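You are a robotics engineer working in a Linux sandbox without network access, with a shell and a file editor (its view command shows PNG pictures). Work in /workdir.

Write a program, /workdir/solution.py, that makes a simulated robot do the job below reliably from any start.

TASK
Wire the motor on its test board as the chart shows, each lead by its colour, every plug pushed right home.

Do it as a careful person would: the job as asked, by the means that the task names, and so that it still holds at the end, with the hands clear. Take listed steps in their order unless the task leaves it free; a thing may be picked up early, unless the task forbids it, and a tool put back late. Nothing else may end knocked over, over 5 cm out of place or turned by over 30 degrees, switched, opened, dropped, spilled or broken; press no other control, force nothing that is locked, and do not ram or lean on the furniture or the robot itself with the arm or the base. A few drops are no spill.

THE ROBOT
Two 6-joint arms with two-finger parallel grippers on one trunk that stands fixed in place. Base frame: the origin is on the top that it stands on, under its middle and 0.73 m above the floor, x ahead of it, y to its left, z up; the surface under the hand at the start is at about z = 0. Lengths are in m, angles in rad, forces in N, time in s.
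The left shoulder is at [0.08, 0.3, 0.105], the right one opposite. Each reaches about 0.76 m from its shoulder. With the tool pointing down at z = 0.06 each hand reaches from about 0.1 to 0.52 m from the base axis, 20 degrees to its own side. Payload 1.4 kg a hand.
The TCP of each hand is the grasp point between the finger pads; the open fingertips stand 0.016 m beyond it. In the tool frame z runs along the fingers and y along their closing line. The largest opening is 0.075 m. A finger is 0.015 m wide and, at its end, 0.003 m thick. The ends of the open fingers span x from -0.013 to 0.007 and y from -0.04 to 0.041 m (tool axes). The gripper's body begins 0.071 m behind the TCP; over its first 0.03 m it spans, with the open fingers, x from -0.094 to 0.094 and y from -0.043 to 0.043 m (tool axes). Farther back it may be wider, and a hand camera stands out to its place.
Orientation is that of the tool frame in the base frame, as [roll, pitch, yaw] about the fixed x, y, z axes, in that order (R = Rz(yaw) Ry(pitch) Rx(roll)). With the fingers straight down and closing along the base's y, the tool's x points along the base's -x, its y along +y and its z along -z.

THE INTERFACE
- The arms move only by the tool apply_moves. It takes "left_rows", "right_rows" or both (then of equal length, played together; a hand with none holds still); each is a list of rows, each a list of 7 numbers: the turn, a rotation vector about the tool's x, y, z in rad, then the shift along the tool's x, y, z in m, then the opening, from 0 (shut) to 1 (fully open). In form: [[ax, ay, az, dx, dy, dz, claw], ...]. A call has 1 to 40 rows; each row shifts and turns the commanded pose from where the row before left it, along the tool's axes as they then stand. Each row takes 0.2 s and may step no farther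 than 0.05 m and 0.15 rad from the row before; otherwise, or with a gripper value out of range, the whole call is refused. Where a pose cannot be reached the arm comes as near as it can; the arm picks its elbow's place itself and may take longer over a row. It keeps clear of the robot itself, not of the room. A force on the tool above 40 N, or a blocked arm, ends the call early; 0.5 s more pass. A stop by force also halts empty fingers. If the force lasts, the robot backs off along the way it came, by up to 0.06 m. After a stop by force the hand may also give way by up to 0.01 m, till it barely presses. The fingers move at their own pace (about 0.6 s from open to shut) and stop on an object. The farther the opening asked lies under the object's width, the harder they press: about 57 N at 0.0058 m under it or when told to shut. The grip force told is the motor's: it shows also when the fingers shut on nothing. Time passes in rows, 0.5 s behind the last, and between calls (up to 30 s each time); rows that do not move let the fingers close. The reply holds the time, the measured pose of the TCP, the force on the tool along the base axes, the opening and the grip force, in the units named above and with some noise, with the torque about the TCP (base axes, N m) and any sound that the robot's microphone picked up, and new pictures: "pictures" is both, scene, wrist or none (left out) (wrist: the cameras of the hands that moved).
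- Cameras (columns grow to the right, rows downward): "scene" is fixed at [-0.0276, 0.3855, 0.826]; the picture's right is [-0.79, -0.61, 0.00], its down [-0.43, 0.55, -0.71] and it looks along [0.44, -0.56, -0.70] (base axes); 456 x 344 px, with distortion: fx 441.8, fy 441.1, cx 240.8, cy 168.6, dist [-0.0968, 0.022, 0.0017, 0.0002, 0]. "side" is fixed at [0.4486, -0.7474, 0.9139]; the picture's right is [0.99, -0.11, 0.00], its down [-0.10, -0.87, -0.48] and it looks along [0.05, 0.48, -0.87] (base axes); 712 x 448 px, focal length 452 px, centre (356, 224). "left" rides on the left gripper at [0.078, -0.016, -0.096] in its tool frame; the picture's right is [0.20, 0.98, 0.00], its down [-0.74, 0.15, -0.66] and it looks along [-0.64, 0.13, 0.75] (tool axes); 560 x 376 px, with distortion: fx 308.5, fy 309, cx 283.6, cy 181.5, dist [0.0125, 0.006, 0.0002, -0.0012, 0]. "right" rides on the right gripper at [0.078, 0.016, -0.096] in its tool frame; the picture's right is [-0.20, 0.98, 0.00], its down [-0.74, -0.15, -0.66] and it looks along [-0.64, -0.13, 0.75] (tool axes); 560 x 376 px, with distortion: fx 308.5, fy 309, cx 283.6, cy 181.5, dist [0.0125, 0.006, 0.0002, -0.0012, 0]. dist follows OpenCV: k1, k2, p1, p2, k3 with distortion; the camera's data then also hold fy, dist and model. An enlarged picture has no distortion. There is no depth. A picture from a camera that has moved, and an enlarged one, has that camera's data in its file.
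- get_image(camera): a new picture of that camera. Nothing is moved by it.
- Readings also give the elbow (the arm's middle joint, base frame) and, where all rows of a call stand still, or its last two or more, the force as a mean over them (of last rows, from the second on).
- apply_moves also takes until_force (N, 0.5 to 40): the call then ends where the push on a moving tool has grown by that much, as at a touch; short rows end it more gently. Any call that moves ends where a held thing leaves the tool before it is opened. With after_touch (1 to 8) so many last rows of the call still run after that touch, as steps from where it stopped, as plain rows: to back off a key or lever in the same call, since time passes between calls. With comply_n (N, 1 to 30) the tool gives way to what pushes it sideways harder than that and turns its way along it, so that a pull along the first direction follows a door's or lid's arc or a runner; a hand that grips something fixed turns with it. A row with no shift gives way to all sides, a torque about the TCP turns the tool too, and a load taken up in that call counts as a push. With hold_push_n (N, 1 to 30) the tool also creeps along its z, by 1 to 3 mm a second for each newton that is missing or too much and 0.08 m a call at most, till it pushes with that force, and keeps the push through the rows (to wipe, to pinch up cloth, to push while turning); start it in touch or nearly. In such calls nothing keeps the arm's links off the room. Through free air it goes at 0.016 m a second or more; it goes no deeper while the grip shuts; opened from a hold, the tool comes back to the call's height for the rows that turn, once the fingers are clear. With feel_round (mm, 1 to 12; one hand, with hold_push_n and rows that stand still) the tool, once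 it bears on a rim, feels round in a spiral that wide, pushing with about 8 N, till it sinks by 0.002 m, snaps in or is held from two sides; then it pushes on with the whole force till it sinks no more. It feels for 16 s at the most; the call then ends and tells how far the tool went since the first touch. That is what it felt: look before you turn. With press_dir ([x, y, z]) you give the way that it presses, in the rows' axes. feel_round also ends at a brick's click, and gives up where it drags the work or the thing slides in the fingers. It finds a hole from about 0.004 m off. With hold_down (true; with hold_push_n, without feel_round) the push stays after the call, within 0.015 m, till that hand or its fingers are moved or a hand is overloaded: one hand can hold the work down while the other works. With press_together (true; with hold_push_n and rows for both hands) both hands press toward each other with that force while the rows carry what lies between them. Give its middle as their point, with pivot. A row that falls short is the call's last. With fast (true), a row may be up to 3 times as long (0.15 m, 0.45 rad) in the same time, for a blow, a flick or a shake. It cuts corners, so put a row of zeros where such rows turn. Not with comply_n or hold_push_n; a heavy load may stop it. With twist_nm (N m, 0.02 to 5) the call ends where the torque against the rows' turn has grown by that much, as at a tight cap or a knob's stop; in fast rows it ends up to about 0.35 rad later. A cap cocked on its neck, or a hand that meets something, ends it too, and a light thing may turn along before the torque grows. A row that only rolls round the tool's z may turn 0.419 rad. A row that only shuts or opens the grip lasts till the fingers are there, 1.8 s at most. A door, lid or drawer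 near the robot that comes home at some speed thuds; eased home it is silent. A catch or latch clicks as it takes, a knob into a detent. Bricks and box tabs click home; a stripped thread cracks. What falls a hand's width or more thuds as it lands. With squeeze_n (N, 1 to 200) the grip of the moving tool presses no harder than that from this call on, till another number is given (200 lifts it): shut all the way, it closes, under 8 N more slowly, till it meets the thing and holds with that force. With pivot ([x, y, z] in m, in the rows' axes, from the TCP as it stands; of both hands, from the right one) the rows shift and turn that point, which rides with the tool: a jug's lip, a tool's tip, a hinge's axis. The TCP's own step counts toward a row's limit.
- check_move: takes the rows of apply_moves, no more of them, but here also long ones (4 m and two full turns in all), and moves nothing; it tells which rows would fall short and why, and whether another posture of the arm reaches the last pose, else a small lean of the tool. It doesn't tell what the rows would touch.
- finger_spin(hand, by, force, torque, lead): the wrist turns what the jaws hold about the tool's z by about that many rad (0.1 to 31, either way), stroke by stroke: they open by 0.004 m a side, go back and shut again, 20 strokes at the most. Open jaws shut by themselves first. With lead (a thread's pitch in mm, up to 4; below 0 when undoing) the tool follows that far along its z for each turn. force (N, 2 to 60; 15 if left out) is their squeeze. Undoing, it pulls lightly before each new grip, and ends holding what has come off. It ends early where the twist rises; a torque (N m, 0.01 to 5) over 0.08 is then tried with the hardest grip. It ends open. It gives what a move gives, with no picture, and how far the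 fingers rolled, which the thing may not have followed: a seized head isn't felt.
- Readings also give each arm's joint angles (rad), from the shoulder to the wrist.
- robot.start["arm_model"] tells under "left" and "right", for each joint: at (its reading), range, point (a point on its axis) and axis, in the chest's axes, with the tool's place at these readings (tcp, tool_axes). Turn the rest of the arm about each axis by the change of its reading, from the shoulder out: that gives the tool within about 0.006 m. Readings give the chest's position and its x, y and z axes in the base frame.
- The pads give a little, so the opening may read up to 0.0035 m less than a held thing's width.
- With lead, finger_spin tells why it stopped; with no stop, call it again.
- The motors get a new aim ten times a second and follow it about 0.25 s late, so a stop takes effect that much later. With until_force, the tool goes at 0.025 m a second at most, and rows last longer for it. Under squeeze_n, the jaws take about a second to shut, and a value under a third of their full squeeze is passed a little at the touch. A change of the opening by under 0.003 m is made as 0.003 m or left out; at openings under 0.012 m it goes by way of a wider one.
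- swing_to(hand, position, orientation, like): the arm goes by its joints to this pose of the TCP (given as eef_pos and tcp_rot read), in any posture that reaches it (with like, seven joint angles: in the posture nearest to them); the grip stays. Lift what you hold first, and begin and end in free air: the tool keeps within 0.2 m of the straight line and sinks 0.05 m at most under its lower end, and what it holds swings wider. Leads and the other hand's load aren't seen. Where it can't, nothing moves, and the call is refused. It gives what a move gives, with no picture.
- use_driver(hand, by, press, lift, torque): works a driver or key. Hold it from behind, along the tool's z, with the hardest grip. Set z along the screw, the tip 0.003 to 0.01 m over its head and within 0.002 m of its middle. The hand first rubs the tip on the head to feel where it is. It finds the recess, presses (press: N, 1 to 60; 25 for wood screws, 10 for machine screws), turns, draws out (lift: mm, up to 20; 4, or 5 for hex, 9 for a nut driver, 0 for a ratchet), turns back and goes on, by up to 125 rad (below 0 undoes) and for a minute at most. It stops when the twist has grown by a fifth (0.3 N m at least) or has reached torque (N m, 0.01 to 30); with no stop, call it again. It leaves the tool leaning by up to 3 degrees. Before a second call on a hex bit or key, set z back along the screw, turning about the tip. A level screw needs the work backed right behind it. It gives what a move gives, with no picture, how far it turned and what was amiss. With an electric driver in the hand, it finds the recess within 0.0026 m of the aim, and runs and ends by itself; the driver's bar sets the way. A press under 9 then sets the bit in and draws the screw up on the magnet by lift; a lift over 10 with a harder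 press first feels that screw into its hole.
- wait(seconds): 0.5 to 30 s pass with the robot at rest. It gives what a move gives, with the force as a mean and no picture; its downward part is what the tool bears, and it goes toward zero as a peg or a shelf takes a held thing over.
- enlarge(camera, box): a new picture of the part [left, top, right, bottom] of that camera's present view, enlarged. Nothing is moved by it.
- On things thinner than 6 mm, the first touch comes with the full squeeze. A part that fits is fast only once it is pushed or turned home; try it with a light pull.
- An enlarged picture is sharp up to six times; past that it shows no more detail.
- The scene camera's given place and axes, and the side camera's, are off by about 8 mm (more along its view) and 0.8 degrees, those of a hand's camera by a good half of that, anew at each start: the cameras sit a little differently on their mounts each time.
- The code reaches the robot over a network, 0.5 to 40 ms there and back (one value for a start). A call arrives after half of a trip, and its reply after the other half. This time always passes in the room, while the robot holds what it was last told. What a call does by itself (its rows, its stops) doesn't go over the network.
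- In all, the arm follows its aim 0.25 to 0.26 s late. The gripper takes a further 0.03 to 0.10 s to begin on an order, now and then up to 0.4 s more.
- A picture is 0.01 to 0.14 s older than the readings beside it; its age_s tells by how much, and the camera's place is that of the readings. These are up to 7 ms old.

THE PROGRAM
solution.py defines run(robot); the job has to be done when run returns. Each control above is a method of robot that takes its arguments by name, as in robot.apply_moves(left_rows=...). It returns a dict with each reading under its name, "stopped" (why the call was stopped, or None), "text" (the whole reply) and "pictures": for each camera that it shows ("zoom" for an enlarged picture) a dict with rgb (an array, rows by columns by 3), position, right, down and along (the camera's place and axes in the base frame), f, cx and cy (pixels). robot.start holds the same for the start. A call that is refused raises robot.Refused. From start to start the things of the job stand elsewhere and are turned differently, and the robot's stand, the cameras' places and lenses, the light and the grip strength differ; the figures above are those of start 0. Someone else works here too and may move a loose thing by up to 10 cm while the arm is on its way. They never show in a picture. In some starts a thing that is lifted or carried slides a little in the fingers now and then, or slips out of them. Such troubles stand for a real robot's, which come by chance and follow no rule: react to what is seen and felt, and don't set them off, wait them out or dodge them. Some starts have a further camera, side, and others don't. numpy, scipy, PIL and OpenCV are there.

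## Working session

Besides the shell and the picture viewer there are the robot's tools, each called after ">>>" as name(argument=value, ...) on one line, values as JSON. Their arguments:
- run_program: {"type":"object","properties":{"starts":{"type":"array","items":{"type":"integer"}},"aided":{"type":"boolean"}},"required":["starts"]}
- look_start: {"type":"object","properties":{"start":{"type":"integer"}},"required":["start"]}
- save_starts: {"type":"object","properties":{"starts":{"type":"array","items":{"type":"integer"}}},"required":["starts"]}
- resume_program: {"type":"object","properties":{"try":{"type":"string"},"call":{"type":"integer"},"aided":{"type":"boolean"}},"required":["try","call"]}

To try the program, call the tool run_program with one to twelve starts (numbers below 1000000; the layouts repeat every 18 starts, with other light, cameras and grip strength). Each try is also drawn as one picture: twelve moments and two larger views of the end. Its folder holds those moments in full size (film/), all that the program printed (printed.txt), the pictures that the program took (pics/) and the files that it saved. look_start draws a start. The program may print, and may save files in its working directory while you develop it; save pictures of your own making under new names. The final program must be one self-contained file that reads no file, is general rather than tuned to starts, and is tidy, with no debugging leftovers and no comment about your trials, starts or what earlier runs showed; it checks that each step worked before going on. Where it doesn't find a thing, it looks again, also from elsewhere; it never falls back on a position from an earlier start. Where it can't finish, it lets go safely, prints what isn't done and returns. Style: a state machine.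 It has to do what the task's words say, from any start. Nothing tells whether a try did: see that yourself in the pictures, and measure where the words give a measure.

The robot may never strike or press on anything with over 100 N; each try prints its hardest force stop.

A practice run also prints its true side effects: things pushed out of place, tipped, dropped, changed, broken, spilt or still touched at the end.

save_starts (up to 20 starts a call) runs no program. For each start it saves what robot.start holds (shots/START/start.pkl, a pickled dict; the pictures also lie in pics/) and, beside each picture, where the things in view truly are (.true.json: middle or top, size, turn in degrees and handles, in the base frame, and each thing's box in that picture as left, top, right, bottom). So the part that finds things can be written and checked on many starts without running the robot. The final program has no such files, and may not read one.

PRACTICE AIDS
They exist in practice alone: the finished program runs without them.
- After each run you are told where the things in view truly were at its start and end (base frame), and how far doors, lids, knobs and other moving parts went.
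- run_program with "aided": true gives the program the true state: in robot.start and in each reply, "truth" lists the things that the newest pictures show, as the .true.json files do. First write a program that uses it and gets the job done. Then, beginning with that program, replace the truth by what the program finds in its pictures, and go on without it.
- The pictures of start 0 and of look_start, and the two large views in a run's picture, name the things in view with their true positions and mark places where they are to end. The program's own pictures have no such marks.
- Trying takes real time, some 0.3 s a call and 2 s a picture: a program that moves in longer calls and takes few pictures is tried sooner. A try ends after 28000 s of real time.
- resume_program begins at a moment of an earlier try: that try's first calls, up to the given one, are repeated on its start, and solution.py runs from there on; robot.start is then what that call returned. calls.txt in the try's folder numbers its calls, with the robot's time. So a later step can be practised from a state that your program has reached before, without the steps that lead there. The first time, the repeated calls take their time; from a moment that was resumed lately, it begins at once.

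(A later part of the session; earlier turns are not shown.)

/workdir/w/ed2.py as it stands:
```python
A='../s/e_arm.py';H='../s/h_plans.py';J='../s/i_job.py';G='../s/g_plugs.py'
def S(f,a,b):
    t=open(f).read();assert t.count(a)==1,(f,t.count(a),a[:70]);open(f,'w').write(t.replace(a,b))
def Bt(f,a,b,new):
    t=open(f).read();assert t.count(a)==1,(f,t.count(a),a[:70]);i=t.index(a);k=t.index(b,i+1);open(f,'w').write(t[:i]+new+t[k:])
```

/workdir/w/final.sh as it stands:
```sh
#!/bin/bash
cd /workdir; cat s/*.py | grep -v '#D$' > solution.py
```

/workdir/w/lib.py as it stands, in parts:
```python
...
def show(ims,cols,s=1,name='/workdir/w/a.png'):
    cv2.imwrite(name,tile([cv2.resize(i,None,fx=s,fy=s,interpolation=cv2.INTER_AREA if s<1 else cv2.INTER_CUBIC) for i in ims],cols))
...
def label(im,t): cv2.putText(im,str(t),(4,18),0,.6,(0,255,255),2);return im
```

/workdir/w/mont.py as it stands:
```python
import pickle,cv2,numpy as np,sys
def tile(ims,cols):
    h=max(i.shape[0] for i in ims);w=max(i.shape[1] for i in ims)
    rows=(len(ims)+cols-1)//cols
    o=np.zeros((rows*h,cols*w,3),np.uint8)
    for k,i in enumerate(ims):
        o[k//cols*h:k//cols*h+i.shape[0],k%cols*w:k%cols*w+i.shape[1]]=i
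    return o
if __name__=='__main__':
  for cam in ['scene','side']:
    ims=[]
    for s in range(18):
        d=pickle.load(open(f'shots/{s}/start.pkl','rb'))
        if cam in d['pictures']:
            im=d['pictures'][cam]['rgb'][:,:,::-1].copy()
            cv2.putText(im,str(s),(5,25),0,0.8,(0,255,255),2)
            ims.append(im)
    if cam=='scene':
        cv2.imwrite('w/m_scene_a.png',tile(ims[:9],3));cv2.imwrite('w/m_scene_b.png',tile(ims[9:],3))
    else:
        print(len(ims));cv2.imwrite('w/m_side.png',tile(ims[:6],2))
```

```bash
cd /workdir; grep -n '^TOP\|TOP =' s/*.py; ls runs/063_start211 runs/063_start211/film | head -40; cat runs/063_start211/printed.txt; sed -n 150,254p s/g_plugs.py
```

```text
s/c_board.py:5:TOP, DISC = .05, .008
runs/063_start211:
calls.txt
film
film.png
pics
printed.txt
solution.py

runs/063_start211/film:
00_0s.png
01_47s.png
02_96s.png
03_159s.png
04_266s.png
05_412s.png
06_567s.png
07_736s.png
08_912s.png
09_1123s.png
10_1388s.png
11_1643s.png
Trouble in rear: the plug is not held by its body
Trouble in rear: the plug in the hand is not seen
Trouble in rear: the plug in the hand is not seen
    uv, beside = (view.project(plug_points(tips, plug.axis + 0 * tips, m)) for m in marks)
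    step = 1.5 * unit(beside - uv) @ [[0, 1], [-1, 0]]
    slopes = [np.linalg.norm(view.sample(uv + step, image) - view.sample(uv - step, image), axis=2) for image in images]
    return Plug(tips[np.sqrt(np.minimum(np.nan_to_num(slopes), 1.5)).mean((0, 2)).argmax()], plug.axis)


def fit_plug(view, images, plug, marks, penalty, worth=None):
    """Fit a plug, in the camera's axes, to the edges of the images. Its score is the share of the marks that agree."""
    for k, reach in enumerate(view.f[0] / np.linalg.norm(plug.tip) * np.array([.003, .002, .0013, .0008, .0005])):
        if k == 1:
            plug = slide_plug(view, images, plug, marks)
        found, normal, weight = trace_plug(view, images, plug, marks, reach)

        def misses(x):
            guess = Plug(plug.tip + x[:3], plug.axis + x[3:])
            off = ((view.project(plug_points(guess.tip, guess.axis, marks[0])) - found) * normal).sum(1) / (.13 * reach)
            return np.r_[weight * np.sign(off) * np.sqrt(np.log1p(off ** 2)), penalty(guess), x[3:] @ plug.axis / .01]

        fit = least_squares(misses, np.zeros(6), x_scale=[.001] * 3 + [.02] * 3, method='lm', ftol=1e-3)
        plug = Plug(plug.tip + fit.x[:3], plug.axis + fit.x[3:])
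    off = ((view.project(plug_points(plug.tip, plug.axis, marks[0])) - found) * normal).sum(1)
    plug.score = np.average(weight / (1 + (off / .6) ** 2), weights=worth) - .01 * np.sum(np.square(penalty(plug)))
    return plug


def edge_image(view):
    return np.sqrt(cv2.GaussianBlur(view.whole, (0, 0), .7) + 4)


def fit_loose(view, colour, rough):
    """A loose plug's full pose from its outline in an enlarged picture; None if outline and colours do not bear it out."""
    def penalty(plug):
        plug = plug.moved(view.T)
        off = np.array([(plug.at(MIDDLE) - rough.at(MIDDLE))[2] / .003, plug.axis[2] / .06])
        return np.r_[1.5 * np.sign(off) * np.sqrt(np.log1p(off ** 2)), np.cross(plug.axis, rough.axis)[2] / .2]

    image, middle, fits = np.sqrt(cv2.GaussianBlur(view.rgb, (0, 0), .7) + 4), rough.at(MIDDLE), []
    ray, maps = unit(middle - view.T[:3, 3]), colour_maps(view.rgb, colour, 2)
    for pitch, nearer in ((0, 0), (0, .012), (.3, .006), (-.3, .006)):
        axis = unit(rough.axis + pitch * UP)
        start = Plug(middle - nearer * ray + MIDDLE * axis, axis).moved(inv(view.T))
        plug = fit_plug(view, [image], start, plug_edges(), penalty)
        if plug.score > .42 and match_loose(view, maps, plug)[0] > 1.15:
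            fits.append(plug.moved(view.T))
    fits = [plug for plug in fits if np.linalg.norm(plug.at(MIDDLE) - middle) < .025]
    return max(fits, key=lambda plug: plug.score, default=None)


def fit_standing(view, colour, home):
    """How far a plug stands out of its socket, where it would be `home`, and how well the picture bears that out."""
    home, marks = home.moved(inv(view.T)), plug_edges()
    image = np.sqrt(cv2.GaussianBlur(view.rgb, (0, 0), .7) + 4)

    def penalty(plug):
        return np.r_[np.cross(plug.tip - home.tip, home.axis) / .0003, np.cross(plug.axis, home.axis) / .008]

    plug = max((fit_plug(view, [image], Plug(home.at(out), home.axis), marks[:, marks[0, :, 0] > PIN_LENGTH - 1e-4], penalty)
                for out in (0, .004, .01)), key=lambda plug: plug.score)
    tint = match_plugs(view, colour_maps(view.rgb, colour, 2), plug, LOOSE_PATTERN[:1])[0]
    return (home.tip - plug.tip) @ home.axis, plug.score * ramp(tint, .2, .5)


GRIP_POINT = np.array([-.003, 0, .01])


def grip_angle(plug):
    """How far a held plug is turned from the fingers' line toward the camera."""
    return np.arctan2(plug.axis[0], plug.axis[2])


def find_held(views, mount, colour, expected, turns):
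    """The plug between the fingers, in the tool's axes, from views of one and the same part of the camera's picture.

    It is looked for as `expected`, and turned from that by each of the `turns`."""
    view, images = views[0], [edge_image(view) for view in views]
    maps = np.mean([colour_maps(view.whole, colour, 2) for view in views], 0)
    places = np.meshgrid(np.arange(.024, .05, .001), np.linspace(-.002, .002, 7), np.linspace(-.004, .004, 3))
    ahead, y, off = np.reshape(places, (3, -1, 1))

    def penalty(plug):
        plug = plug.moved(mount)
        return [plug.at(.035)[1] / .0015, plug.axis[1] / .025, (np.cross(plug.tip - GRIP_POINT, plug.axis)[1] - .002) / .004,
                (grip_angle(plug) - grip_angle(expected)) / rad(20)]

    starts = [expected.moved(inv(mount))]
    for angle in grip_angle(expected) + np.array(turns):
        axis = np.array([np.sin(angle), 0, np.cos(angle)])
        tips = GRIP_POINT + ahead * axis + y * [0, 1, 0] + off * np.cross([0, 1, 0], axis)
        guesses = Plug(tips, axis + 0 * y).moved(inv(mount))
        starts.append(Plug(guesses.tip[match_plugs(view, maps, guesses, HELD_PATTERN).argmax()], guesses.axis[0]))
    fits, marks = [], plug_edges()
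    back, across, _, outline = marks[0].T
    worth = np.select([back < .001, outline > 0, back < .035], [3, 2, 1], .2)
    fingertips = view.project(ap(inv(mount), (FINGERTIP + [0, .005, 0]) * [(1, -1, 1), (1, 1, 1)]))
    for plug in starts:
        uv = view.project(plug_points(plug.tip, plug.axis, marks[0]))
        free = (np.abs(across) < .0058) | (uv[:, 1] < np.interp(uv[:, 0], *fingertips.T) - 3)
        behind_body = .9 * BODY_RADIUS / np.tan(np.arccos(unit(plug.tip) @ plug.axis))
        free &= (back < max(PIN_LENGTH - behind_body, .001)) | (back >= PIN_LENGTH - 1e-4)
        plug = fit_plug(view, images, plug, marks[:, free], penalty, worth[free])
        plug.score = .7 * plug.score + .3 * match_plugs(view, maps, plug, HELD_PATTERN)[0]
        fits.append(plug.moved(mount))
    DBG[:] = fits  #D
    return max(fits, key=lambda plug: plug.score)
DBG = []  #D
```

View /workdir/runs/063_start211/film.png

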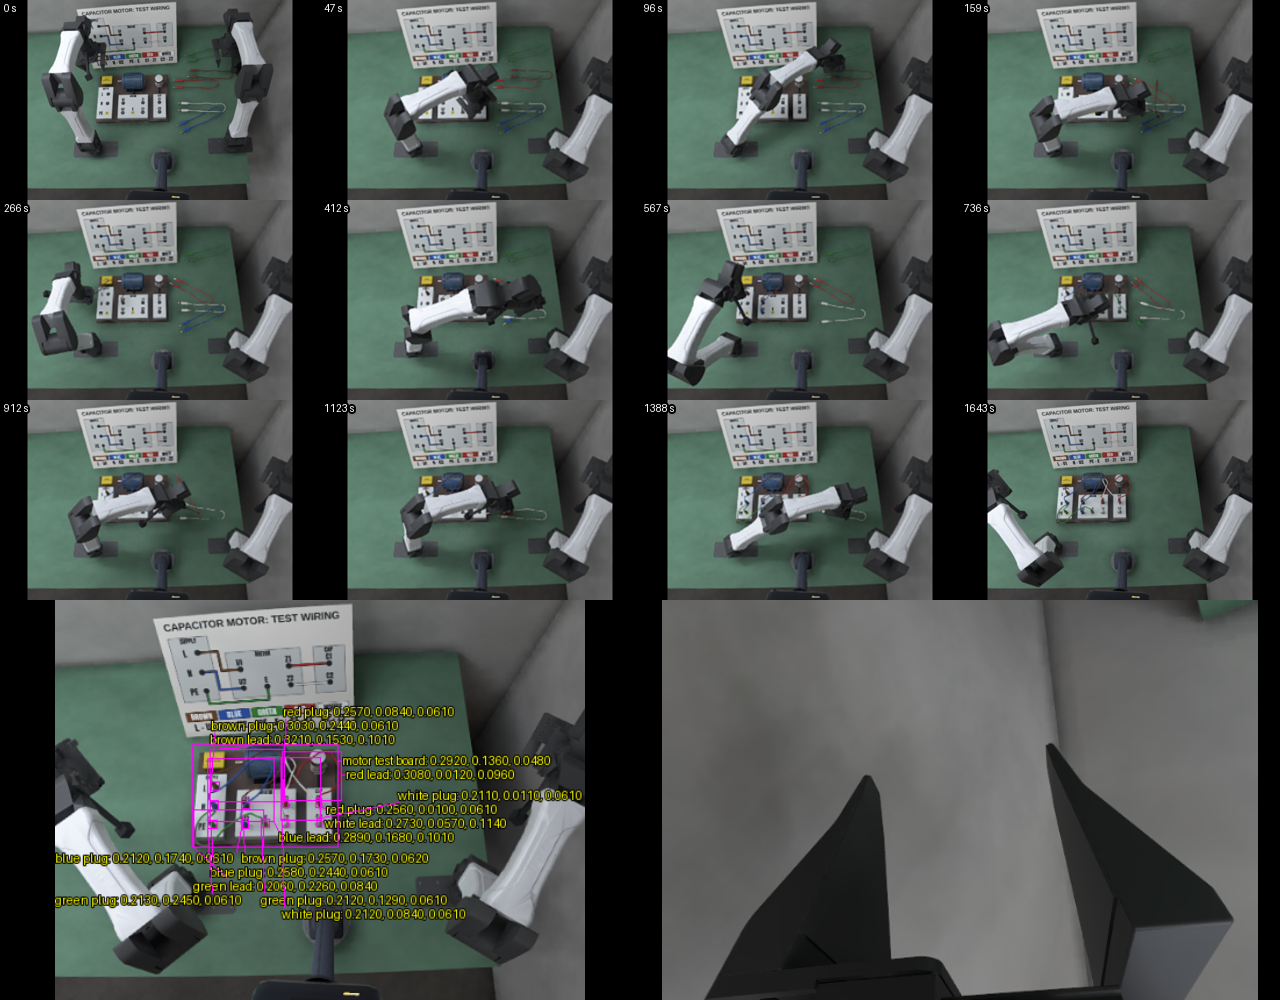

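```bash
cd /workdir; ls runs/063_start211/pics | grep png | sort -n | tr '\n' ' ' | sed 's/.png//g; s/_zoom/z/g; s/_left/l/g' | cut -c1-3000; cat runs/063_start211/pics/$(ls runs/063_start211/pics | grep zoom.json | sort -n | tail -1)
```

```text
000l 000_right 000_scene 000_side 001_scene 013l 016l 020l 024l 027l 031l 034l 038l 043l 047l 051l 055l 059l 063l 064z 067l 068z 093l 096l 097z 101l 102z 137z 140z 172z 175z 176l 201l 202z 208l 212l 213z 216l 217z 277z 280z 291z 294z 295l 325l 326z 331l 334l 335z 339l 340z 372z 375z 405z 408z 409l 442l 443z 450l 453l 454z 457l 458z 500z 503z 515z 518z 519l 545l 546z 552l 555l 556z 559l 560z 563l 564z 587l 590l 591z 594l 595z 628z 631z 659z 662z 663l 698l 699z 704l 707l 708z 711l 712z 749z 752z 765z 768z 769l 799l 800z 805l 809l 810z 813l 814z 849z 852z 878z 881z 882l 903l 904z 909l 912l 913z 916l 917z 946z 949z 959l 962l 965l 966z 969l 970z 991l 994l 995z 998l 999z 1033z 1036z 1046l 1049l 1052l 1053z 1056l 1057z 1060l 1061z 1100z 1103z 1113l 1116l 1119l 1120z 1124l 1125z 1159z 1162z 1165z 1168z 1169l 1196l 1197z 1202l 1205l 1208l 1211l 1214l 1217l 1220l 1223l 1224z 1227l 1228z 1264z 1267z 1293z 1296z 1297l 1330l 1331z 1336l 1339l 1340z 1343l 1344z 1366l 1369l 1372l 1373z 1376l 1377z 1406z 1409z 1412z 1415z 1416l 1448l 1449z 1454l 1455z 1456z 1457z 1458z 1462l 1463z 1464z 1465z 1466z 1469l 1470z 1473l 1474z 1475z 1476z 
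{"position": [0.0502, 0.1271, 0.2101], "right": [0.2889, 0.9525, -0.0956], "down": [0.2903, 0.008, 0.9569], "along": [0.9123, -0.3042, -0.2743], "f": 1404.2, "cx": 524.8, "cy": 789.6, "age_s": 0.03}
```

```bash
cd /workdir; cat > w/t97.py <<'EOF'
from lib import *
d='/workdir/runs/063_start211/pics/'
ims=[label(cv2.imread(d+f'{n}_zoom.png'),n) for n in (202,326,443,1449,1455,1456,1457,1458,1463,1464,1465,1466,1470,1474,1475,1476)]
show(ims,4,.6)
EOF
cd w; python3 t97.py; grep -h '  out ' ../runs/06[01]_*/log.txt | awk '{print $3}' | sort -n | awk '{a[NR]=$1}END{print NR; for(p=0;p<=20;p++)printf "%s ",a[int(1+(NR-1)*p/20)]}'
```

```text
211
-1.1 -0.5 -0.3 -0.2 -0.1 -0.0 0.1 0.2 0.3 0.3 0.3 0.4 0.4 0.5 0.6 0.6 0.7 0.8 0.9 1.0 2.5 
```

View /workdir/w/a.png

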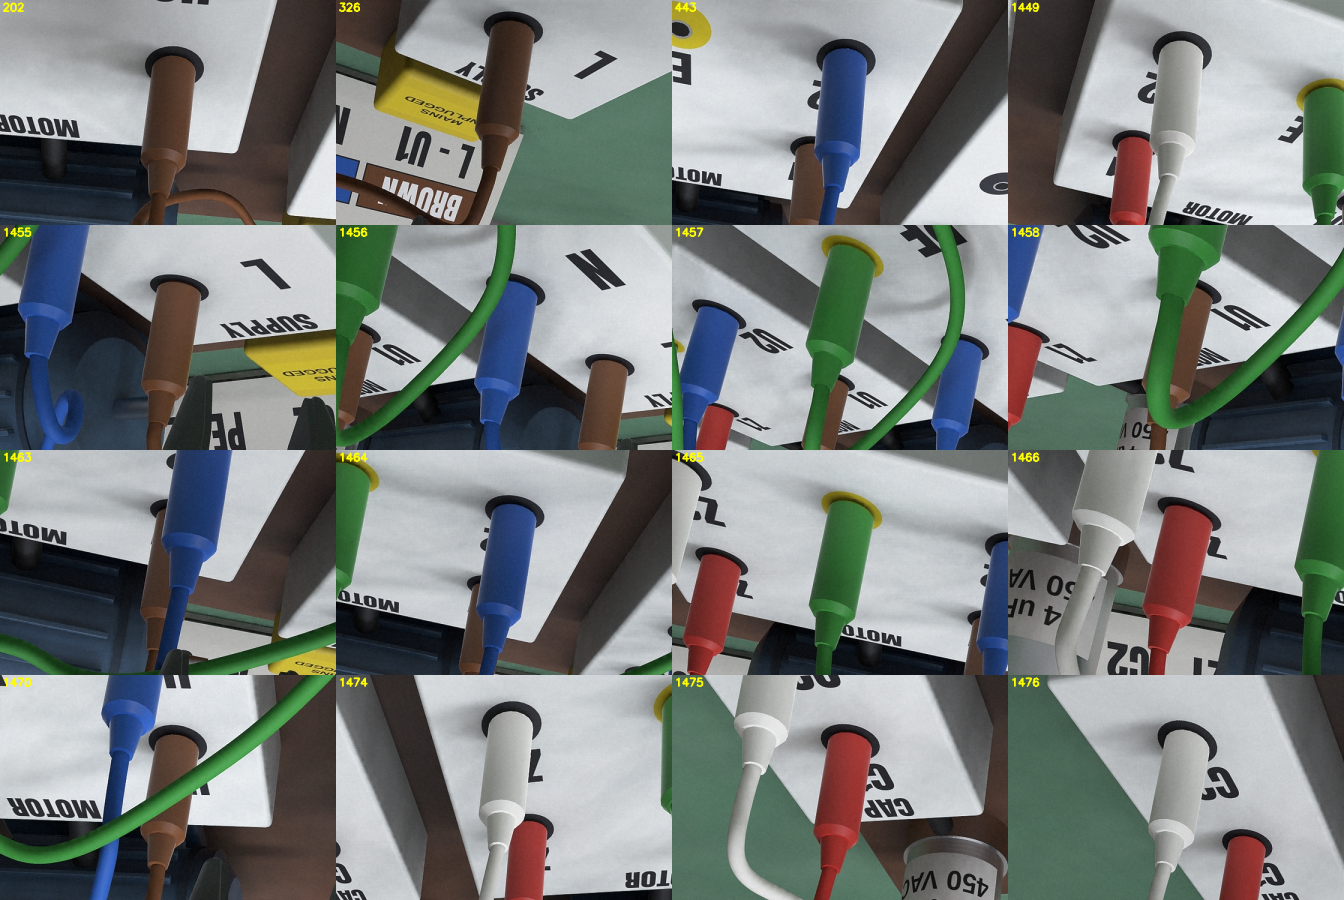

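```bash
cd /workdir; cat > w/t97.py <<'EOF'
from lib import *
d='/workdir/runs/063_start211/pics/'
ims=[label(np.ascontiguousarray(cv2.imread(d+f'{n}_zoom.png')[40:220,200:380]),n) for n in (202,1470,1455,1475,1476,1464)]
show(ims,3,2.4)
EOF
cd w; python3 t97.py
```

```text
(no output)
```

View /workdir/w/a.png

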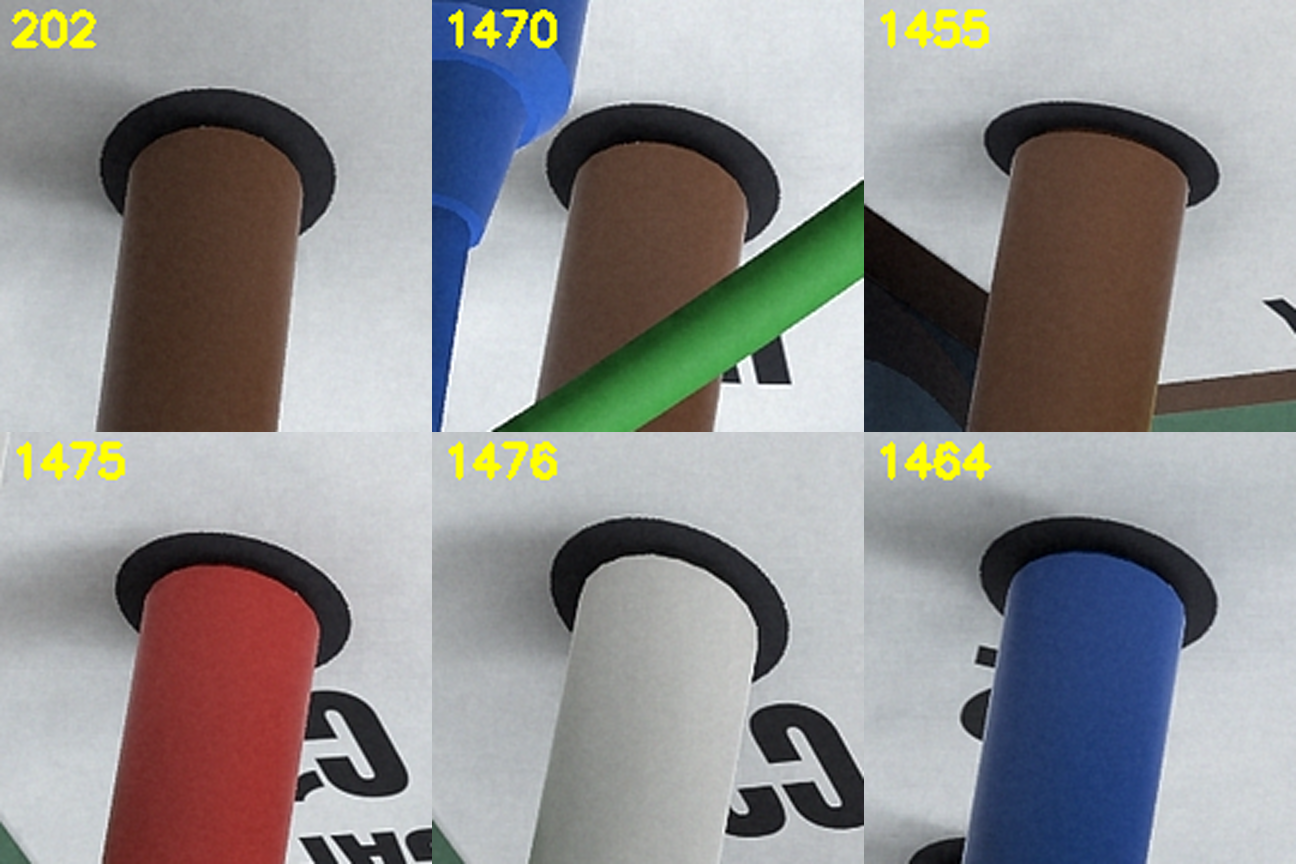

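```bash
cd /workdir; cat > w/e.py <<'EOF'
from ed2 import *
S(J,'''option[0] > 320 for''','''option[0] > 320 + 50 * self.setbacks for''')
S(J,'''        """Settle which plug is taken, by which arm and how."""''','''        """Settle which plug is taken, by which arm and how. The more setbacks, the more awkward a grasp may be."""''')
EOF
cd w && python3 e.py; cd ..; bash w/final.sh; diff solution.py w/sol_final1.py; cp solution.py w/sol_final2.py; cp -r s w/s_final2; cat w/t95.py
```

```text
1178d1177
<         self.back = GRIP_BACK if self.square else MIDDLE
1184c1183
<         return frame(R, plug.at(self.back) - R @ GRIP_POINT)
---
>         return frame(R, plug.at(GRIP_BACK) - R @ GRIP_POINT)
1684c1683
<         """Settle which plug is taken, by which arm and how. The more setbacks, the more awkward a grasp may be."""
---
>         """Settle which plug is taken, by which arm and how."""
1693c1692
<         if all(option[0] > 320 + 50 * self.setbacks for option in options):
---
>         if all(option[0] > 320 for option in options):
1718,1720c1717
<         """Grip the lying plug. A finger is aimed between it and a close neighbour, which it may nudge aside.
< 
<         A leaning hand comes to stand on its lower finger, so it closes by steps and sinks as it does."""
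---
>         """Grip the lying plug. A finger is aimed between it and a close neighbour, which it may nudge aside."""
1736,1737d1732
<         while arm.gap > .016 and arm.miss(T, GRIP_POINT, 0)[2] < -.0025:
<             arm.grip(max(arm.gap - .005, .0125))
import numpy as np,sys
sys.path.insert(0,'/workdir')
from solution import SOCKETS
CHART=dict(brown={'L','U1'},blue={'N','U2'},green={'PE','E'},red={'Z1','C1'},white={'Z2','C2'})
def check(s,board,plugs):
    x,y,a=board;a=np.radians(a);R=np.array([[np.cos(a),-np.sin(a)],[np.sin(a),np.cos(a)]]);ok=True;worst=0
    P=np.reshape(plugs,(5,2,2))/1000
    for (c,want),pp in zip(CHART.items(),P):
        got=set()
        for p in pp:
            d={n:np.linalg.norm((p-[x/1000,y/1000])@R-v) for n,v in SOCKETS.items()};n=min(d,key=d.get);got.add(n);worst=max(worst,d[n])
        ok&=got==want
    print(s,'wired as chart' if ok else 'WRONG','worst offset mm',round(worst*1000,1))
if __name__=='__main__':
  check(200,(269,165,-82),[264,273,229,197,219,267,185,190,191,146,175,261,252,35,241,108,207,29,197,102])
  check(201,(353,-158,-48),[288,-71,302,-154,269,-184,254,-101,298,-217,221,-131,411,-275,361,-220,377,-305,328,-250])
  check(202,(285,164,-93),[301,271,253,203,208,205,257,274,205,161,212,276,248,114,243,40,198,43,203,116])
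  check(203,(335,-139,-46),[284,-136,266,-54,234,-86,252,-168,283,-200,202,-117,398,-253,346,-200,365,-285,314,-232])
  check(204,(283,-179,-92),[297,-72,249,-141,204,-140,252,-70,207,-69,203,-184,247,-230,244,-304,199,-303,202,-229])
  check(205,(337,-149,-49),[287,-143,274,-60,252,-173,240,-90,281,-206,206,-119,393,-267,345,-211,311,-240,359,-296])
  check(206,(302,118,-81),[262,149,294,226,250,219,217,141,206,211,225,97,289,-12,276,61,244,-19,232,53])
  check(207,(326,131,-85),[288,165,327,240,243,161,282,236,237,232,247,117,303,3,296,76,258,-1,251,72])
  check(208,(273,171,-83),[270,280,234,204,226,274,190,198,181,269,195,154,254,42,245,115,209,36,200,110])
```

>>> run_program(starts=[234,218,219,220,221,222,223,224,225])

```text
start 234: the program ran to its end; ended at 1367 s after 1268 calls; force stops 0; side effects: none; picture: runs/066_start234/film.png
truly, at the start (base frame, m): brown lead middle [0.694, -0.322, 0.002]; brown plug middle [0.597, -0.26, 0.006], turned 55.0 degrees; brown plug middle [0.621, -0.233, 0.006], turned 50.0 degrees; blue lead middle [0.467, -0.482, 0.002]; blue plug middle [0.357, -0.451, 0.006], turned 67.0 degrees; blue plug middle [0.372, -0.418, 0.006], turned 67.0 degrees; green lead middle [0.72, -0.214, 0.002]; green plug middle [0.657, -0.118, 0.006], turned 30.0 degrees; red lead middle [0.623, -0.364, 0.002]; red plug middle [0.53, -0.297, 0.006], turned 117.0 degrees; red plug middle [0.555, -0.272, 0.006], turned -141.0 degrees; white lead middle [0.555, -0.437, 0.002]; white plug middle [0.476, -0.354, 0.006], turned 41.0 degrees; white plug middle [0.505, -0.334, 0.006], turned 37.0 degrees; motor test board middle [0.353, -0.159, 0.048], turned -47.0 degrees; wiring chart middle [0.481, 0.08, 0.133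], turned -37.0 degrees
truly, at the end (base frame, m): brown lead middle [0.361, -0.1, 0.096]; brown plug middle [0.302, -0.156, 0.061], turned 177.0 degrees; brown plug middle [0.286, -0.073, 0.061], turned -117.0 degrees; blue lead middle [0.334, -0.144, 0.101]; blue plug middle [0.27, -0.187, 0.061], turned 175.0 degrees; blue plug middle [0.254, -0.104, 0.061], turned 172.0 degrees; green lead middle [0.222, -0.17, 0.079]; green plug middle [0.3, -0.219, 0.061], turned -137.0 degrees; green plug middle [0.221, -0.135, 0.061], turned 12.0 degrees; red lead middle [0.377, -0.262, 0.073]; red plug middle [0.414, -0.274, 0.061], turned 169.0 degrees; red plug middle [0.363, -0.22, 0.061], turned 107.0 degrees; white lead middle [0.4, -0.24, 0.086]; white plug middle [0.381, -0.305, 0.061], turned -166.0 degrees; white plug middle [0.331, -0.251, 0.061], turned -68.0 degrees; motor test board middle [0.353, -0.159, 0.048], turned -47.0 degrees

start 218: the program ran to its end; ended at 6227 s after 4070 calls; force stops 1, the hardest at 40 N; side effects: none; picture: runs/066_start218/film.png
truly, at the start (base frame, m): brown lead middle [0.399, -0.294, 0.002]; brown plug middle [0.405, -0.181, 0.006], turned -6.0 degrees; brown plug middle [0.418, -0.183, 0.006], turned 173.0 degrees; blue lead middle [0.151, -0.247, 0.002]; blue plug middle [0.144, -0.132, 0.006], turned -3.0 degrees; blue plug middle [0.18, -0.135, 0.006], turned -3.0 degrees; green lead middle [0.482, -0.227, 0.002]; green plug middle [0.485, -0.115, 0.006], turned 164.0 degrees; green plug middle [0.52, -0.116, 0.006], turned 165.0 degrees; red lead middle [0.381, -0.189, 0.004]; red plug middle [0.371, -0.085, 0.006], turned 11.0 degrees; red plug middle [0.406, -0.076, 0.006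], turned -162.0 degrees; white lead middle [0.34, -0.169, 0.002]; white plug middle [0.279, -0.072, 0.006], turned 29.0 degrees; white plug middle [0.312, -0.058, 0.006], turned 26.0 degrees; wiring chart middle [0.539, 0.192, 0.133], turned -90.0 degrees
truly, at the end (base frame, m): brown lead middle [0.199, -0.188, 0.004]; brown plug middle [0.171, -0.074, 0.006], turned 175.0 degrees; brown plug middle [0.247, -0.08, 0.006], turned 3.0 degrees; blue lead middle [0.147, -0.206, 0.004]; blue plug middle [0.08, -0.109, 0.006], turned -159.0 degrees; blue plug middle [0.182, -0.085, 0.006], turned 172.0 degrees; green lead middle [0.204, -0.159, 0.005]; green plug middle [0.236, -0.036, 0.006], turned 3.0 degrees; green plug middle [0.154, -0.099, 0.009], turned -177.0 degrees; red lead middle [0.174, -0.168, 0.007]; red plug middle [0.103, -0.098, 0.008], turned -146.0 degrees; red plug middle [0.118, -0.069, 0.006], turned 45.0 degrees; white lead middle [0.354, -0.125, 0.006]; white plug middle [0.282, -0.111, 0.007], turned -51.0 degrees; white plug middle [0.288, -0.043, 0.006], turned 60.0 degrees; motor test board middle [0.269, 0.165, 0.048], turned -82.0 degrees
Trouble in lay: a move was stopped: stopped in row 1 (left hand): the force on the tool passed its limit at 40 N (the readings are from after the stop); the commanded pose is now the measured one
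Trouble in approach: the plug is not where it was
Trouble in pick: the fingers do not get down to the plug
Not done: the brown lead is not plugged into L.
Not done: the brown lead is not plugged into U1.
Not done: the blue lead is not plugged into N.
Not done: the blue lead is not plugged into U2.
Not done: the green lead is not plugged into PE.
Not done: the green lead is not plugged into E.
Not done: the red lead is not plugged into Z1.
Not done: the red lead is not plugged into C1.
Not done: the white lead is not plugged into Z2.
Not done: the white lead is not plugged into C2.

start 219: the program ran to its end; ended at 1322 s after 1209 calls; force stops 0; side effects: none; picture: runs/066_start219/film.png
truly, at the start (base frame, m): brown lead middle [0.682, -0.305, 0.002]; brown plug middle [0.583, -0.247, 0.006], turned 57.0 degrees; brown plug middle [0.605, -0.219, 0.006], turned 53.0 degrees; blue lead middle [0.467, -0.528, 0.002]; blue plug middle [0.389, -0.444, 0.006], turned 36.0 degrees; blue plug middle [0.419, -0.424, 0.006], turned 36.0 degrees; green lead middle [0.712, -0.261, 0.002]; green plug middle [0.622, -0.189, 0.006], turned 48.0 degrees; green plug middle [0.649, -0.165, 0.006], turned 44.0 degrees; red lead middle [0.619, -0.363, 0.002]; red plug middle [0.528, -0.294, 0.006], turned 115.0 degrees; red plug middle [0.554, -0.269, 0.006], turned -142.0 degrees; white lead middle [0.585, -0.438, 0.002]; white plug middle [0.499, -0.362, 0.006], turned 45.0 degrees; white plug middle [0.527, -0.339, 0.006], turned 41.0 degrees; motor test board middle [0.353, -0.158, 0.048], turned -48.0 degrees
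truly, at the end (base frame, m): brown lead middle [0.366, -0.122, 0.099]; brown plug middle [0.288, -0.071, 0.061], turned 34.0 degrees; brown plug middle [0.302, -0.154, 0.061], turned -173.0 degrees; blue lead middle [0.332, -0.153, 0.096]; blue plug middle [0.254, -0.101, 0.061], turned 73.0 degrees; blue plug middle [0.268, -0.184, 0.061], turned -166.0 degrees; green lead middle [0.296, -0.129, 0.084]; green plug middle [0.298, -0.217, 0.061], turned -149.0 degrees; green plug middle [0.221, -0.131, 0.061], turned -2.0 degrees; red lead middle [0.406, -0.287, 0.07]; red plug middle [0.411, -0.275, 0.061], turned 169.0 degrees; red plug middle [0.361, -0.22, 0.061], turned 98.0 degrees; white lead middle [0.397, -0.259, 0.083]; white plug middle [0.377, -0.305, 0.061], turned 163.0 degrees; white plug middle [0.328, -0.25, 0.061], turned 79.0 degrees; motor test board middle [0.353, -0.158, 0.048], turned -48.0 degrees

start 220: the program ran to its end; ended at 1547 s after 1318 calls; force stops 0; side effects: none; picture: runs/066_start220/film.png
truly, at the start (base frame, m): brown lead middle [0.416, -0.293, 0.004]; brown plug middle [0.368, -0.187, 0.006], turned 11.0 degrees; brown plug middle [0.429, -0.175, 0.006], turned 6.0 degrees; blue lead middle [0.18, -0.202, 0.002]; blue plug middle [0.13, -0.1, 0.006], turned 21.0 degrees; blue plug middle [0.149, -0.092, 0.006], turned 24.0 degrees; green lead middle [0.472, -0.211, 0.002]; green plug middle [0.464, -0.097, 0.006], turned 0.0 degrees; green plug middle [0.5, -0.1, 0.006], turned -3.0 degrees; red lead middle [0.383, -0.216, 0.002]; red plug middle [0.351, -0.103, 0.006], turned -177.0 degrees; red plug middle [0.387, -0.104, 0.006], turned 167.0 degrees; white lead middle [0.221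, -0.187, 0.004]; white plug middle [0.242, -0.072, 0.006], turned -17.0 degrees; white plug middle [0.263, -0.084, 0.006], turned -11.0 degrees; wiring chart middle [0.528, 0.176, 0.133], turned -92.0 degrees
truly, at the end (base frame, m): brown lead middle [0.316, 0.223, 0.096]; brown plug middle [0.253, 0.203, 0.061], turned 100.0 degrees; brown plug middle [0.301, 0.271, 0.061], turned 40.0 degrees; blue lead middle [0.283, 0.256, 0.084]; blue plug middle [0.256, 0.274, 0.061], turned 149.0 degrees; blue plug middle [0.208, 0.206, 0.061], turned 177.0 degrees; green lead middle [0.263, 0.239, 0.09]; green plug middle [0.205, 0.161, 0.061], turned 161.0 degrees; green plug middle [0.212, 0.276, 0.061], turned -102.0 degrees; red lead middle [0.225, 0.069, 0.074]; red plug middle [0.248, 0.114, 0.061], turned -74.0 degrees; red plug middle [0.243, 0.04, 0.061], turned 159.0 degrees; white lead middle [0.25, 0.078, 0.08]; white plug middle [0.198, 0.043, 0.061], turned 112.0 degrees; white plug middle [0.203, 0.117, 0.061], turned 82.0 degrees; motor test board middle [0.285, 0.164, 0.048], turned -93.0 degrees

start 221: the program ran to its end; ended at 1472 s after 1340 calls; force stops 0; side effects: none; picture: runs/066_start221/film.png
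truly, at the start (base frame, m): brown lead middle [0.663, -0.293, 0.002]; brown plug middle [0.568, -0.229, 0.006], turned 53.0 degrees; brown plug middle [0.593, -0.202, 0.006], turned 49.0 degrees; blue lead middle [0.491, -0.441, 0.002]; blue plug middle [0.401, -0.371, 0.006], turned 45.0 degrees; blue plug middle [0.427, -0.346, 0.006], turned 45.0 degrees; green lead middle [0.701, -0.246, 0.002]; green plug middle [0.609, -0.177, 0.006], turned 50.0 degrees; green plug middle [0.635, -0.152, 0.006], turned 46.0 degrees; red lead middle [0.626, -0.357, 0.002]; red plug middle [0.534, -0.29, 0.006], turned 108.0 degrees; red plug middle [0.559, -0.264, 0.006], turned -141.0 degrees; white lead middle [0.578, -0.399, 0.002]; white plug middle [0.48, -0.339, 0.006], turned 55.0 degrees; white plug middle [0.503, -0.311, 0.006], turned 51.0 degrees; motor test board middle [0.335, -0.139, 0.048], turned -46.0 degrees
truly, at the end (base frame, m): brown lead middle [0.337, -0.074, 0.09]; brown plug middle [0.267, -0.054, 0.061], turned -113.0 degrees; blue lead middle [0.283, -0.086, 0.087]; blue plug middle [0.252, -0.168, 0.061], turned -177.0 degrees; blue plug middle [0.234, -0.086, 0.061], turned 28.0 degrees; green lead middle [0.207, -0.16, 0.062]; green plug middle [0.283, -0.2, 0.061], turned -130.0 degrees; green plug middle [0.202, -0.117, 0.061], turned 136.0 degrees; red lead middle [0.429, -0.2, 0.083]; red plug middle [0.398, -0.253, 0.061], turned 174.0 degrees; red plug middle [0.346, -0.2, 0.061], turned 131.0 degrees; white lead middle [0.345, -0.288, 0.061]; white plug middle [0.314, -0.232, 0.061], turned 19.0 degrees; white plug middle [0.365, -0.285, 0.061], turned 169.0 degrees; motor test board middle [0.335, -0.139, 0.048], turned -46.0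 degrees; wiring chart middle [0.479, 0.072, 0.133], turned -50.0 degrees
Trouble in rear: a move was stopped: stopped in row 5 (right hand): the held thing left the tool; the commanded pose is now the measured one

start 222: the program ran to its end; ended at 2068 s after 1789 calls; force stops 0; side effects: none; picture: runs/066_start222/film.png
truly, at the start (base frame, m): brown lead middle [0.401, -0.594, 0.004]; brown plug middle [0.386, -0.48, 0.006], turned 178.0 degrees; brown plug middle [0.423, -0.48, 0.006], turned 179.0 degrees; blue lead middle [0.083, -0.504, 0.002]; blue plug middle [0.143, -0.406, 0.006], turned -20.0 degrees; green lead middle [0.552, -0.508, 0.002]; green plug middle [0.538, -0.394, 0.006], turned 4.0 degrees; green plug middle [0.574, -0.396, 0.006], turned 0.0 degrees; red lead middle [0.425, -0.519, 0.002]; red plug middle [0.396, -0.41, 0.006], turned 171.0 degrees; red plug middle [0.431, -0.403, 0.006], turned 167.0 degrees; white lead middle [0.274, -0.554, 0.002]; white plug middle [0.235, -0.446, 0.006], turned 17.0 degrees; white plug middle [0.27, -0.44, 0.006], turned 13.0 degrees; wiring chart middle [0.563, -0.101, 0.133], turned -88.0 degrees
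truly, at the end (base frame, m): brown lead middle [0.242, -0.133, 0.087]; brown plug middle [0.249, -0.141, 0.061], turned -86.0 degrees; brown plug middle [0.297, -0.072, 0.061], turned -136.0 degrees; blue lead middle [0.289, -0.114, 0.1]; blue plug middle [0.204, -0.14, 0.061], turned -47.0 degrees; blue plug middle [0.252, -0.07, 0.061], turned -146.0 degrees; green lead middle [0.188, -0.098, 0.083]; green plug middle [0.207, -0.069, 0.061], turned -149.0 degrees; green plug middle [0.203, -0.184, 0.061], turned 16.0 degrees; red lead middle [0.284, -0.288, 0.071]; red plug middle [0.247, -0.23, 0.061], turned -175.0 degrees; red plug middle [0.244, -0.304, 0.061], turned 94.0 degrees; white lead middle [0.258, -0.274, 0.076]; white plug middle [0.199, -0.303, 0.061], turned 39.0 degrees; white plug middle [0.202, -0.229, 0.061], turned 148.0 degrees; motor test board middle [0.283, -0.179, 0.048], turned -92.0 degrees
Trouble in enter: a move was stopped: stopped in row 5 (right hand): the held thing left the tool; the commanded pose is now the measured one
Trouble in approach: the plug is not where it was
Trouble in approach: the plug is not where it was

start 223: the program ran to its end; ended at 1279 s after 1177 calls; force stops 0; side effects: none; picture: runs/066_start223/film.png
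truly, at the start (base frame, m): brown lead middle [0.664, -0.321, 0.002]; brown plug middle [0.579, -0.244, 0.006], turned 45.0 degrees; brown plug middle [0.607, -0.221, 0.006], turned 41.0 degrees; blue lead middle [0.433, -0.546, 0.002]; blue plug middle [0.366, -0.452, 0.006], turned 29.0 degrees; blue plug middle [0.399, -0.436, 0.006], turned 29.0 degrees; green lead middle [0.767, -0.276, 0.002]; green plug middle [0.672, -0.211, 0.006], turned 53.0 degrees; green plug middle [0.696, -0.185, 0.006], turned 49.0 degrees; red lead middle [0.638, -0.369, 0.002]; red plug middle [0.543, -0.304, 0.006], turned 110.0 degrees; red plug middle [0.568, -0.278, 0.006], turned -139.0 degrees; white lead middle [0.541, -0.443, 0.002]; white plug middle [0.447, -0.377, 0.006], turned 52.0 degrees; white plug middle [0.472, -0.351, 0.006], turned 48.0 degrees; wiring chart middle [0.501, 0.07, 0.133], turned -49.0 degrees
truly, at the end (base frame, m): brown lead middle [0.352, -0.096, 0.097]; brown plug middle [0.287, -0.143, 0.061], turned -176.0 degrees; brown plug middle [0.274, -0.06, 0.061], turned -113.0 degrees; blue lead middle [0.319, -0.133, 0.103]; blue plug middle [0.252, -0.173, 0.061], turned 172.0 degrees; blue plug middle [0.24, -0.09, 0.061], turned 170.0 degrees; green lead middle [0.206, -0.152, 0.08]; green plug middle [0.281, -0.206, 0.061], turned -131.0 degrees; green plug middle [0.206, -0.119, 0.061], turned 21.0 degrees; red lead middle [0.427, -0.217, 0.079]; red plug middle [0.393, -0.267, 0.061], turned 171.0 degrees; red plug middle [0.345, -0.211, 0.061], turned 136.0 degrees; white lead middle [0.331, -0.298, 0.056]; white plug middle [0.311, -0.24, 0.061], turned 6.0 degrees; white plug middle [0.359, -0.296, 0.061], turned 155.0 degrees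; motor test board middle [0.337, -0.149, 0.048], turned -49.0 degrees

start 224: the program ran to its end; ended at 1389 s after 1255 calls; force stops 0; side effects: none; picture: runs/066_start224/film.png
truly, at the start (base frame, m): brown lead middle [0.452, -0.305, 0.003]; brown plug middle [0.439, -0.189, 0.006], turned 178.0 degrees; brown plug middle [0.473, -0.193, 0.006], turned 177.0 degrees; blue lead middle [0.253, -0.224, 0.002]; blue plug middle [0.209, -0.118, 0.006], turned 16.0 degrees; blue plug middle [0.244, -0.11, 0.006], turned 16.0 degrees; green lead middle [0.498, -0.299, 0.003]; green plug middle [0.546, -0.195, 0.006], turned 149.0 degrees; green plug middle [0.569, -0.21, 0.006], turned 148.0 degrees; red lead middle [0.396, -0.266, 0.002]; red plug middle [0.371, -0.154, 0.006], turned 24.0 degrees; red plug middle [0.407, -0.152, 0.006], turned 179.0 degrees; white lead middle [0.317, -0.288, 0.002]; white plug middle [0.301, -0.174, 0.006], turned 5.0 degrees; white plug middle [0.337, -0.175, 0.006], turned 1.0 degrees; motor test board middle [0.302, 0.118, 0.048], turned -81.0 degrees
truly, at the end (base frame, m): brown lead middle [0.343, 0.152, 0.098]; brown plug middle [0.262, 0.149, 0.061], turned 147.0 degrees; brown plug middle [0.294, 0.226, 0.061], turned -179.0 degrees; blue lead middle [0.28, 0.134, 0.095]; blue plug middle [0.217, 0.141, 0.061], turned 178.0 degrees; blue plug middle [0.25, 0.219, 0.061], turned 164.0 degrees; green lead middle [0.181, 0.128, 0.072]; green plug middle [0.225, 0.097, 0.061], turned -9.0 degrees; green plug middle [0.206, 0.211, 0.061], turned -10.0 degrees; red lead middle [0.293, 0.003, 0.075]; red plug middle [0.289, -0.012, 0.061], turned -13.0 degrees; red plug middle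 [0.276, 0.061, 0.061], turned -135.0 degrees; white lead middle [0.294, 0.03, 0.082]; white plug middle [0.244, -0.019, 0.061], turned 119.0 degrees; white plug middle [0.232, 0.053, 0.061], turned 148.0 degrees; motor test board middle [0.302, 0.118, 0.048], turned -81.0 degrees

start 225: the program ran to its end; ended at 1425 s after 1288 calls; force stops 0; side effects: none; picture: runs/066_start225/film.png
truly, at the start (base frame, m): brown lead middle [0.389, -0.2, 0.004]; brown plug middle [0.412, -0.09, 0.006], turned 160.0 degrees; brown plug middle [0.446, -0.102, 0.006], turned -19.0 degrees; blue lead middle [0.171, -0.211, 0.002]; blue plug middle [0.219, -0.107, 0.006], turned -32.0 degrees; blue plug middle [0.249, -0.128, 0.006], turned -32.0 degrees; green lead middle [0.486, -0.265, 0.002]; green plug middle [0.523, -0.156, 0.006], turned -22.0 degrees; green plug middle [0.555, -0.173, 0.006], turned -26.0 degrees; red lead middle [0.37, -0.299, 0.004]; red plug middle [0.379, -0.186, 0.006], turned -10.0 degrees; red plug middle [0.408, -0.191, 0.006], turned -13.0 degrees; white lead middle [0.331, -0.273, 0.002]; white plug middle [0.296, -0.163, 0.006], turned 12.0 degrees; white plug middle [0.32, -0.161, 0.006], turned -170.0 degrees; motor test board middle [0.326, 0.131, 0.048], turned -85.0 degrees
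truly, at the end (base frame, m): brown lead middle [0.357, 0.153, 0.1]; brown plug middle [0.288, 0.165, 0.061], turned 155.0 degrees; brown plug middle [0.327, 0.24, 0.061], turned -144.0 degrees; blue lead middle [0.32, 0.163, 0.098]; blue plug middle [0.243, 0.161, 0.061], turned 176.0 degrees; blue plug middle [0.282, 0.236, 0.061], turned -139.0 degrees; green lead middle [0.228, 0.187, 0.074]; green plug middle [0.247, 0.117, 0.061], turned -159.0 degrees; green plug middle [0.237, 0.232, 0.061], turned 4.0 degrees; red lead middle [0.357, 0.019, 0.086]; red plug middle [0.303, 0.003, 0.061], turned 135.0 degrees; red plug middle [0.296, 0.076, 0.061], turned 58.0 degrees; white lead middle [0.31, 0.018, 0.082]; white plug middle [0.258, -0.001, 0.061], turned 118.0 degrees; white plug middle [0.251, 0.072, 0.061], turned 54.0 degrees; motor test board middle [0.326, 0.131, 0.048], turned -85.0 degrees
```

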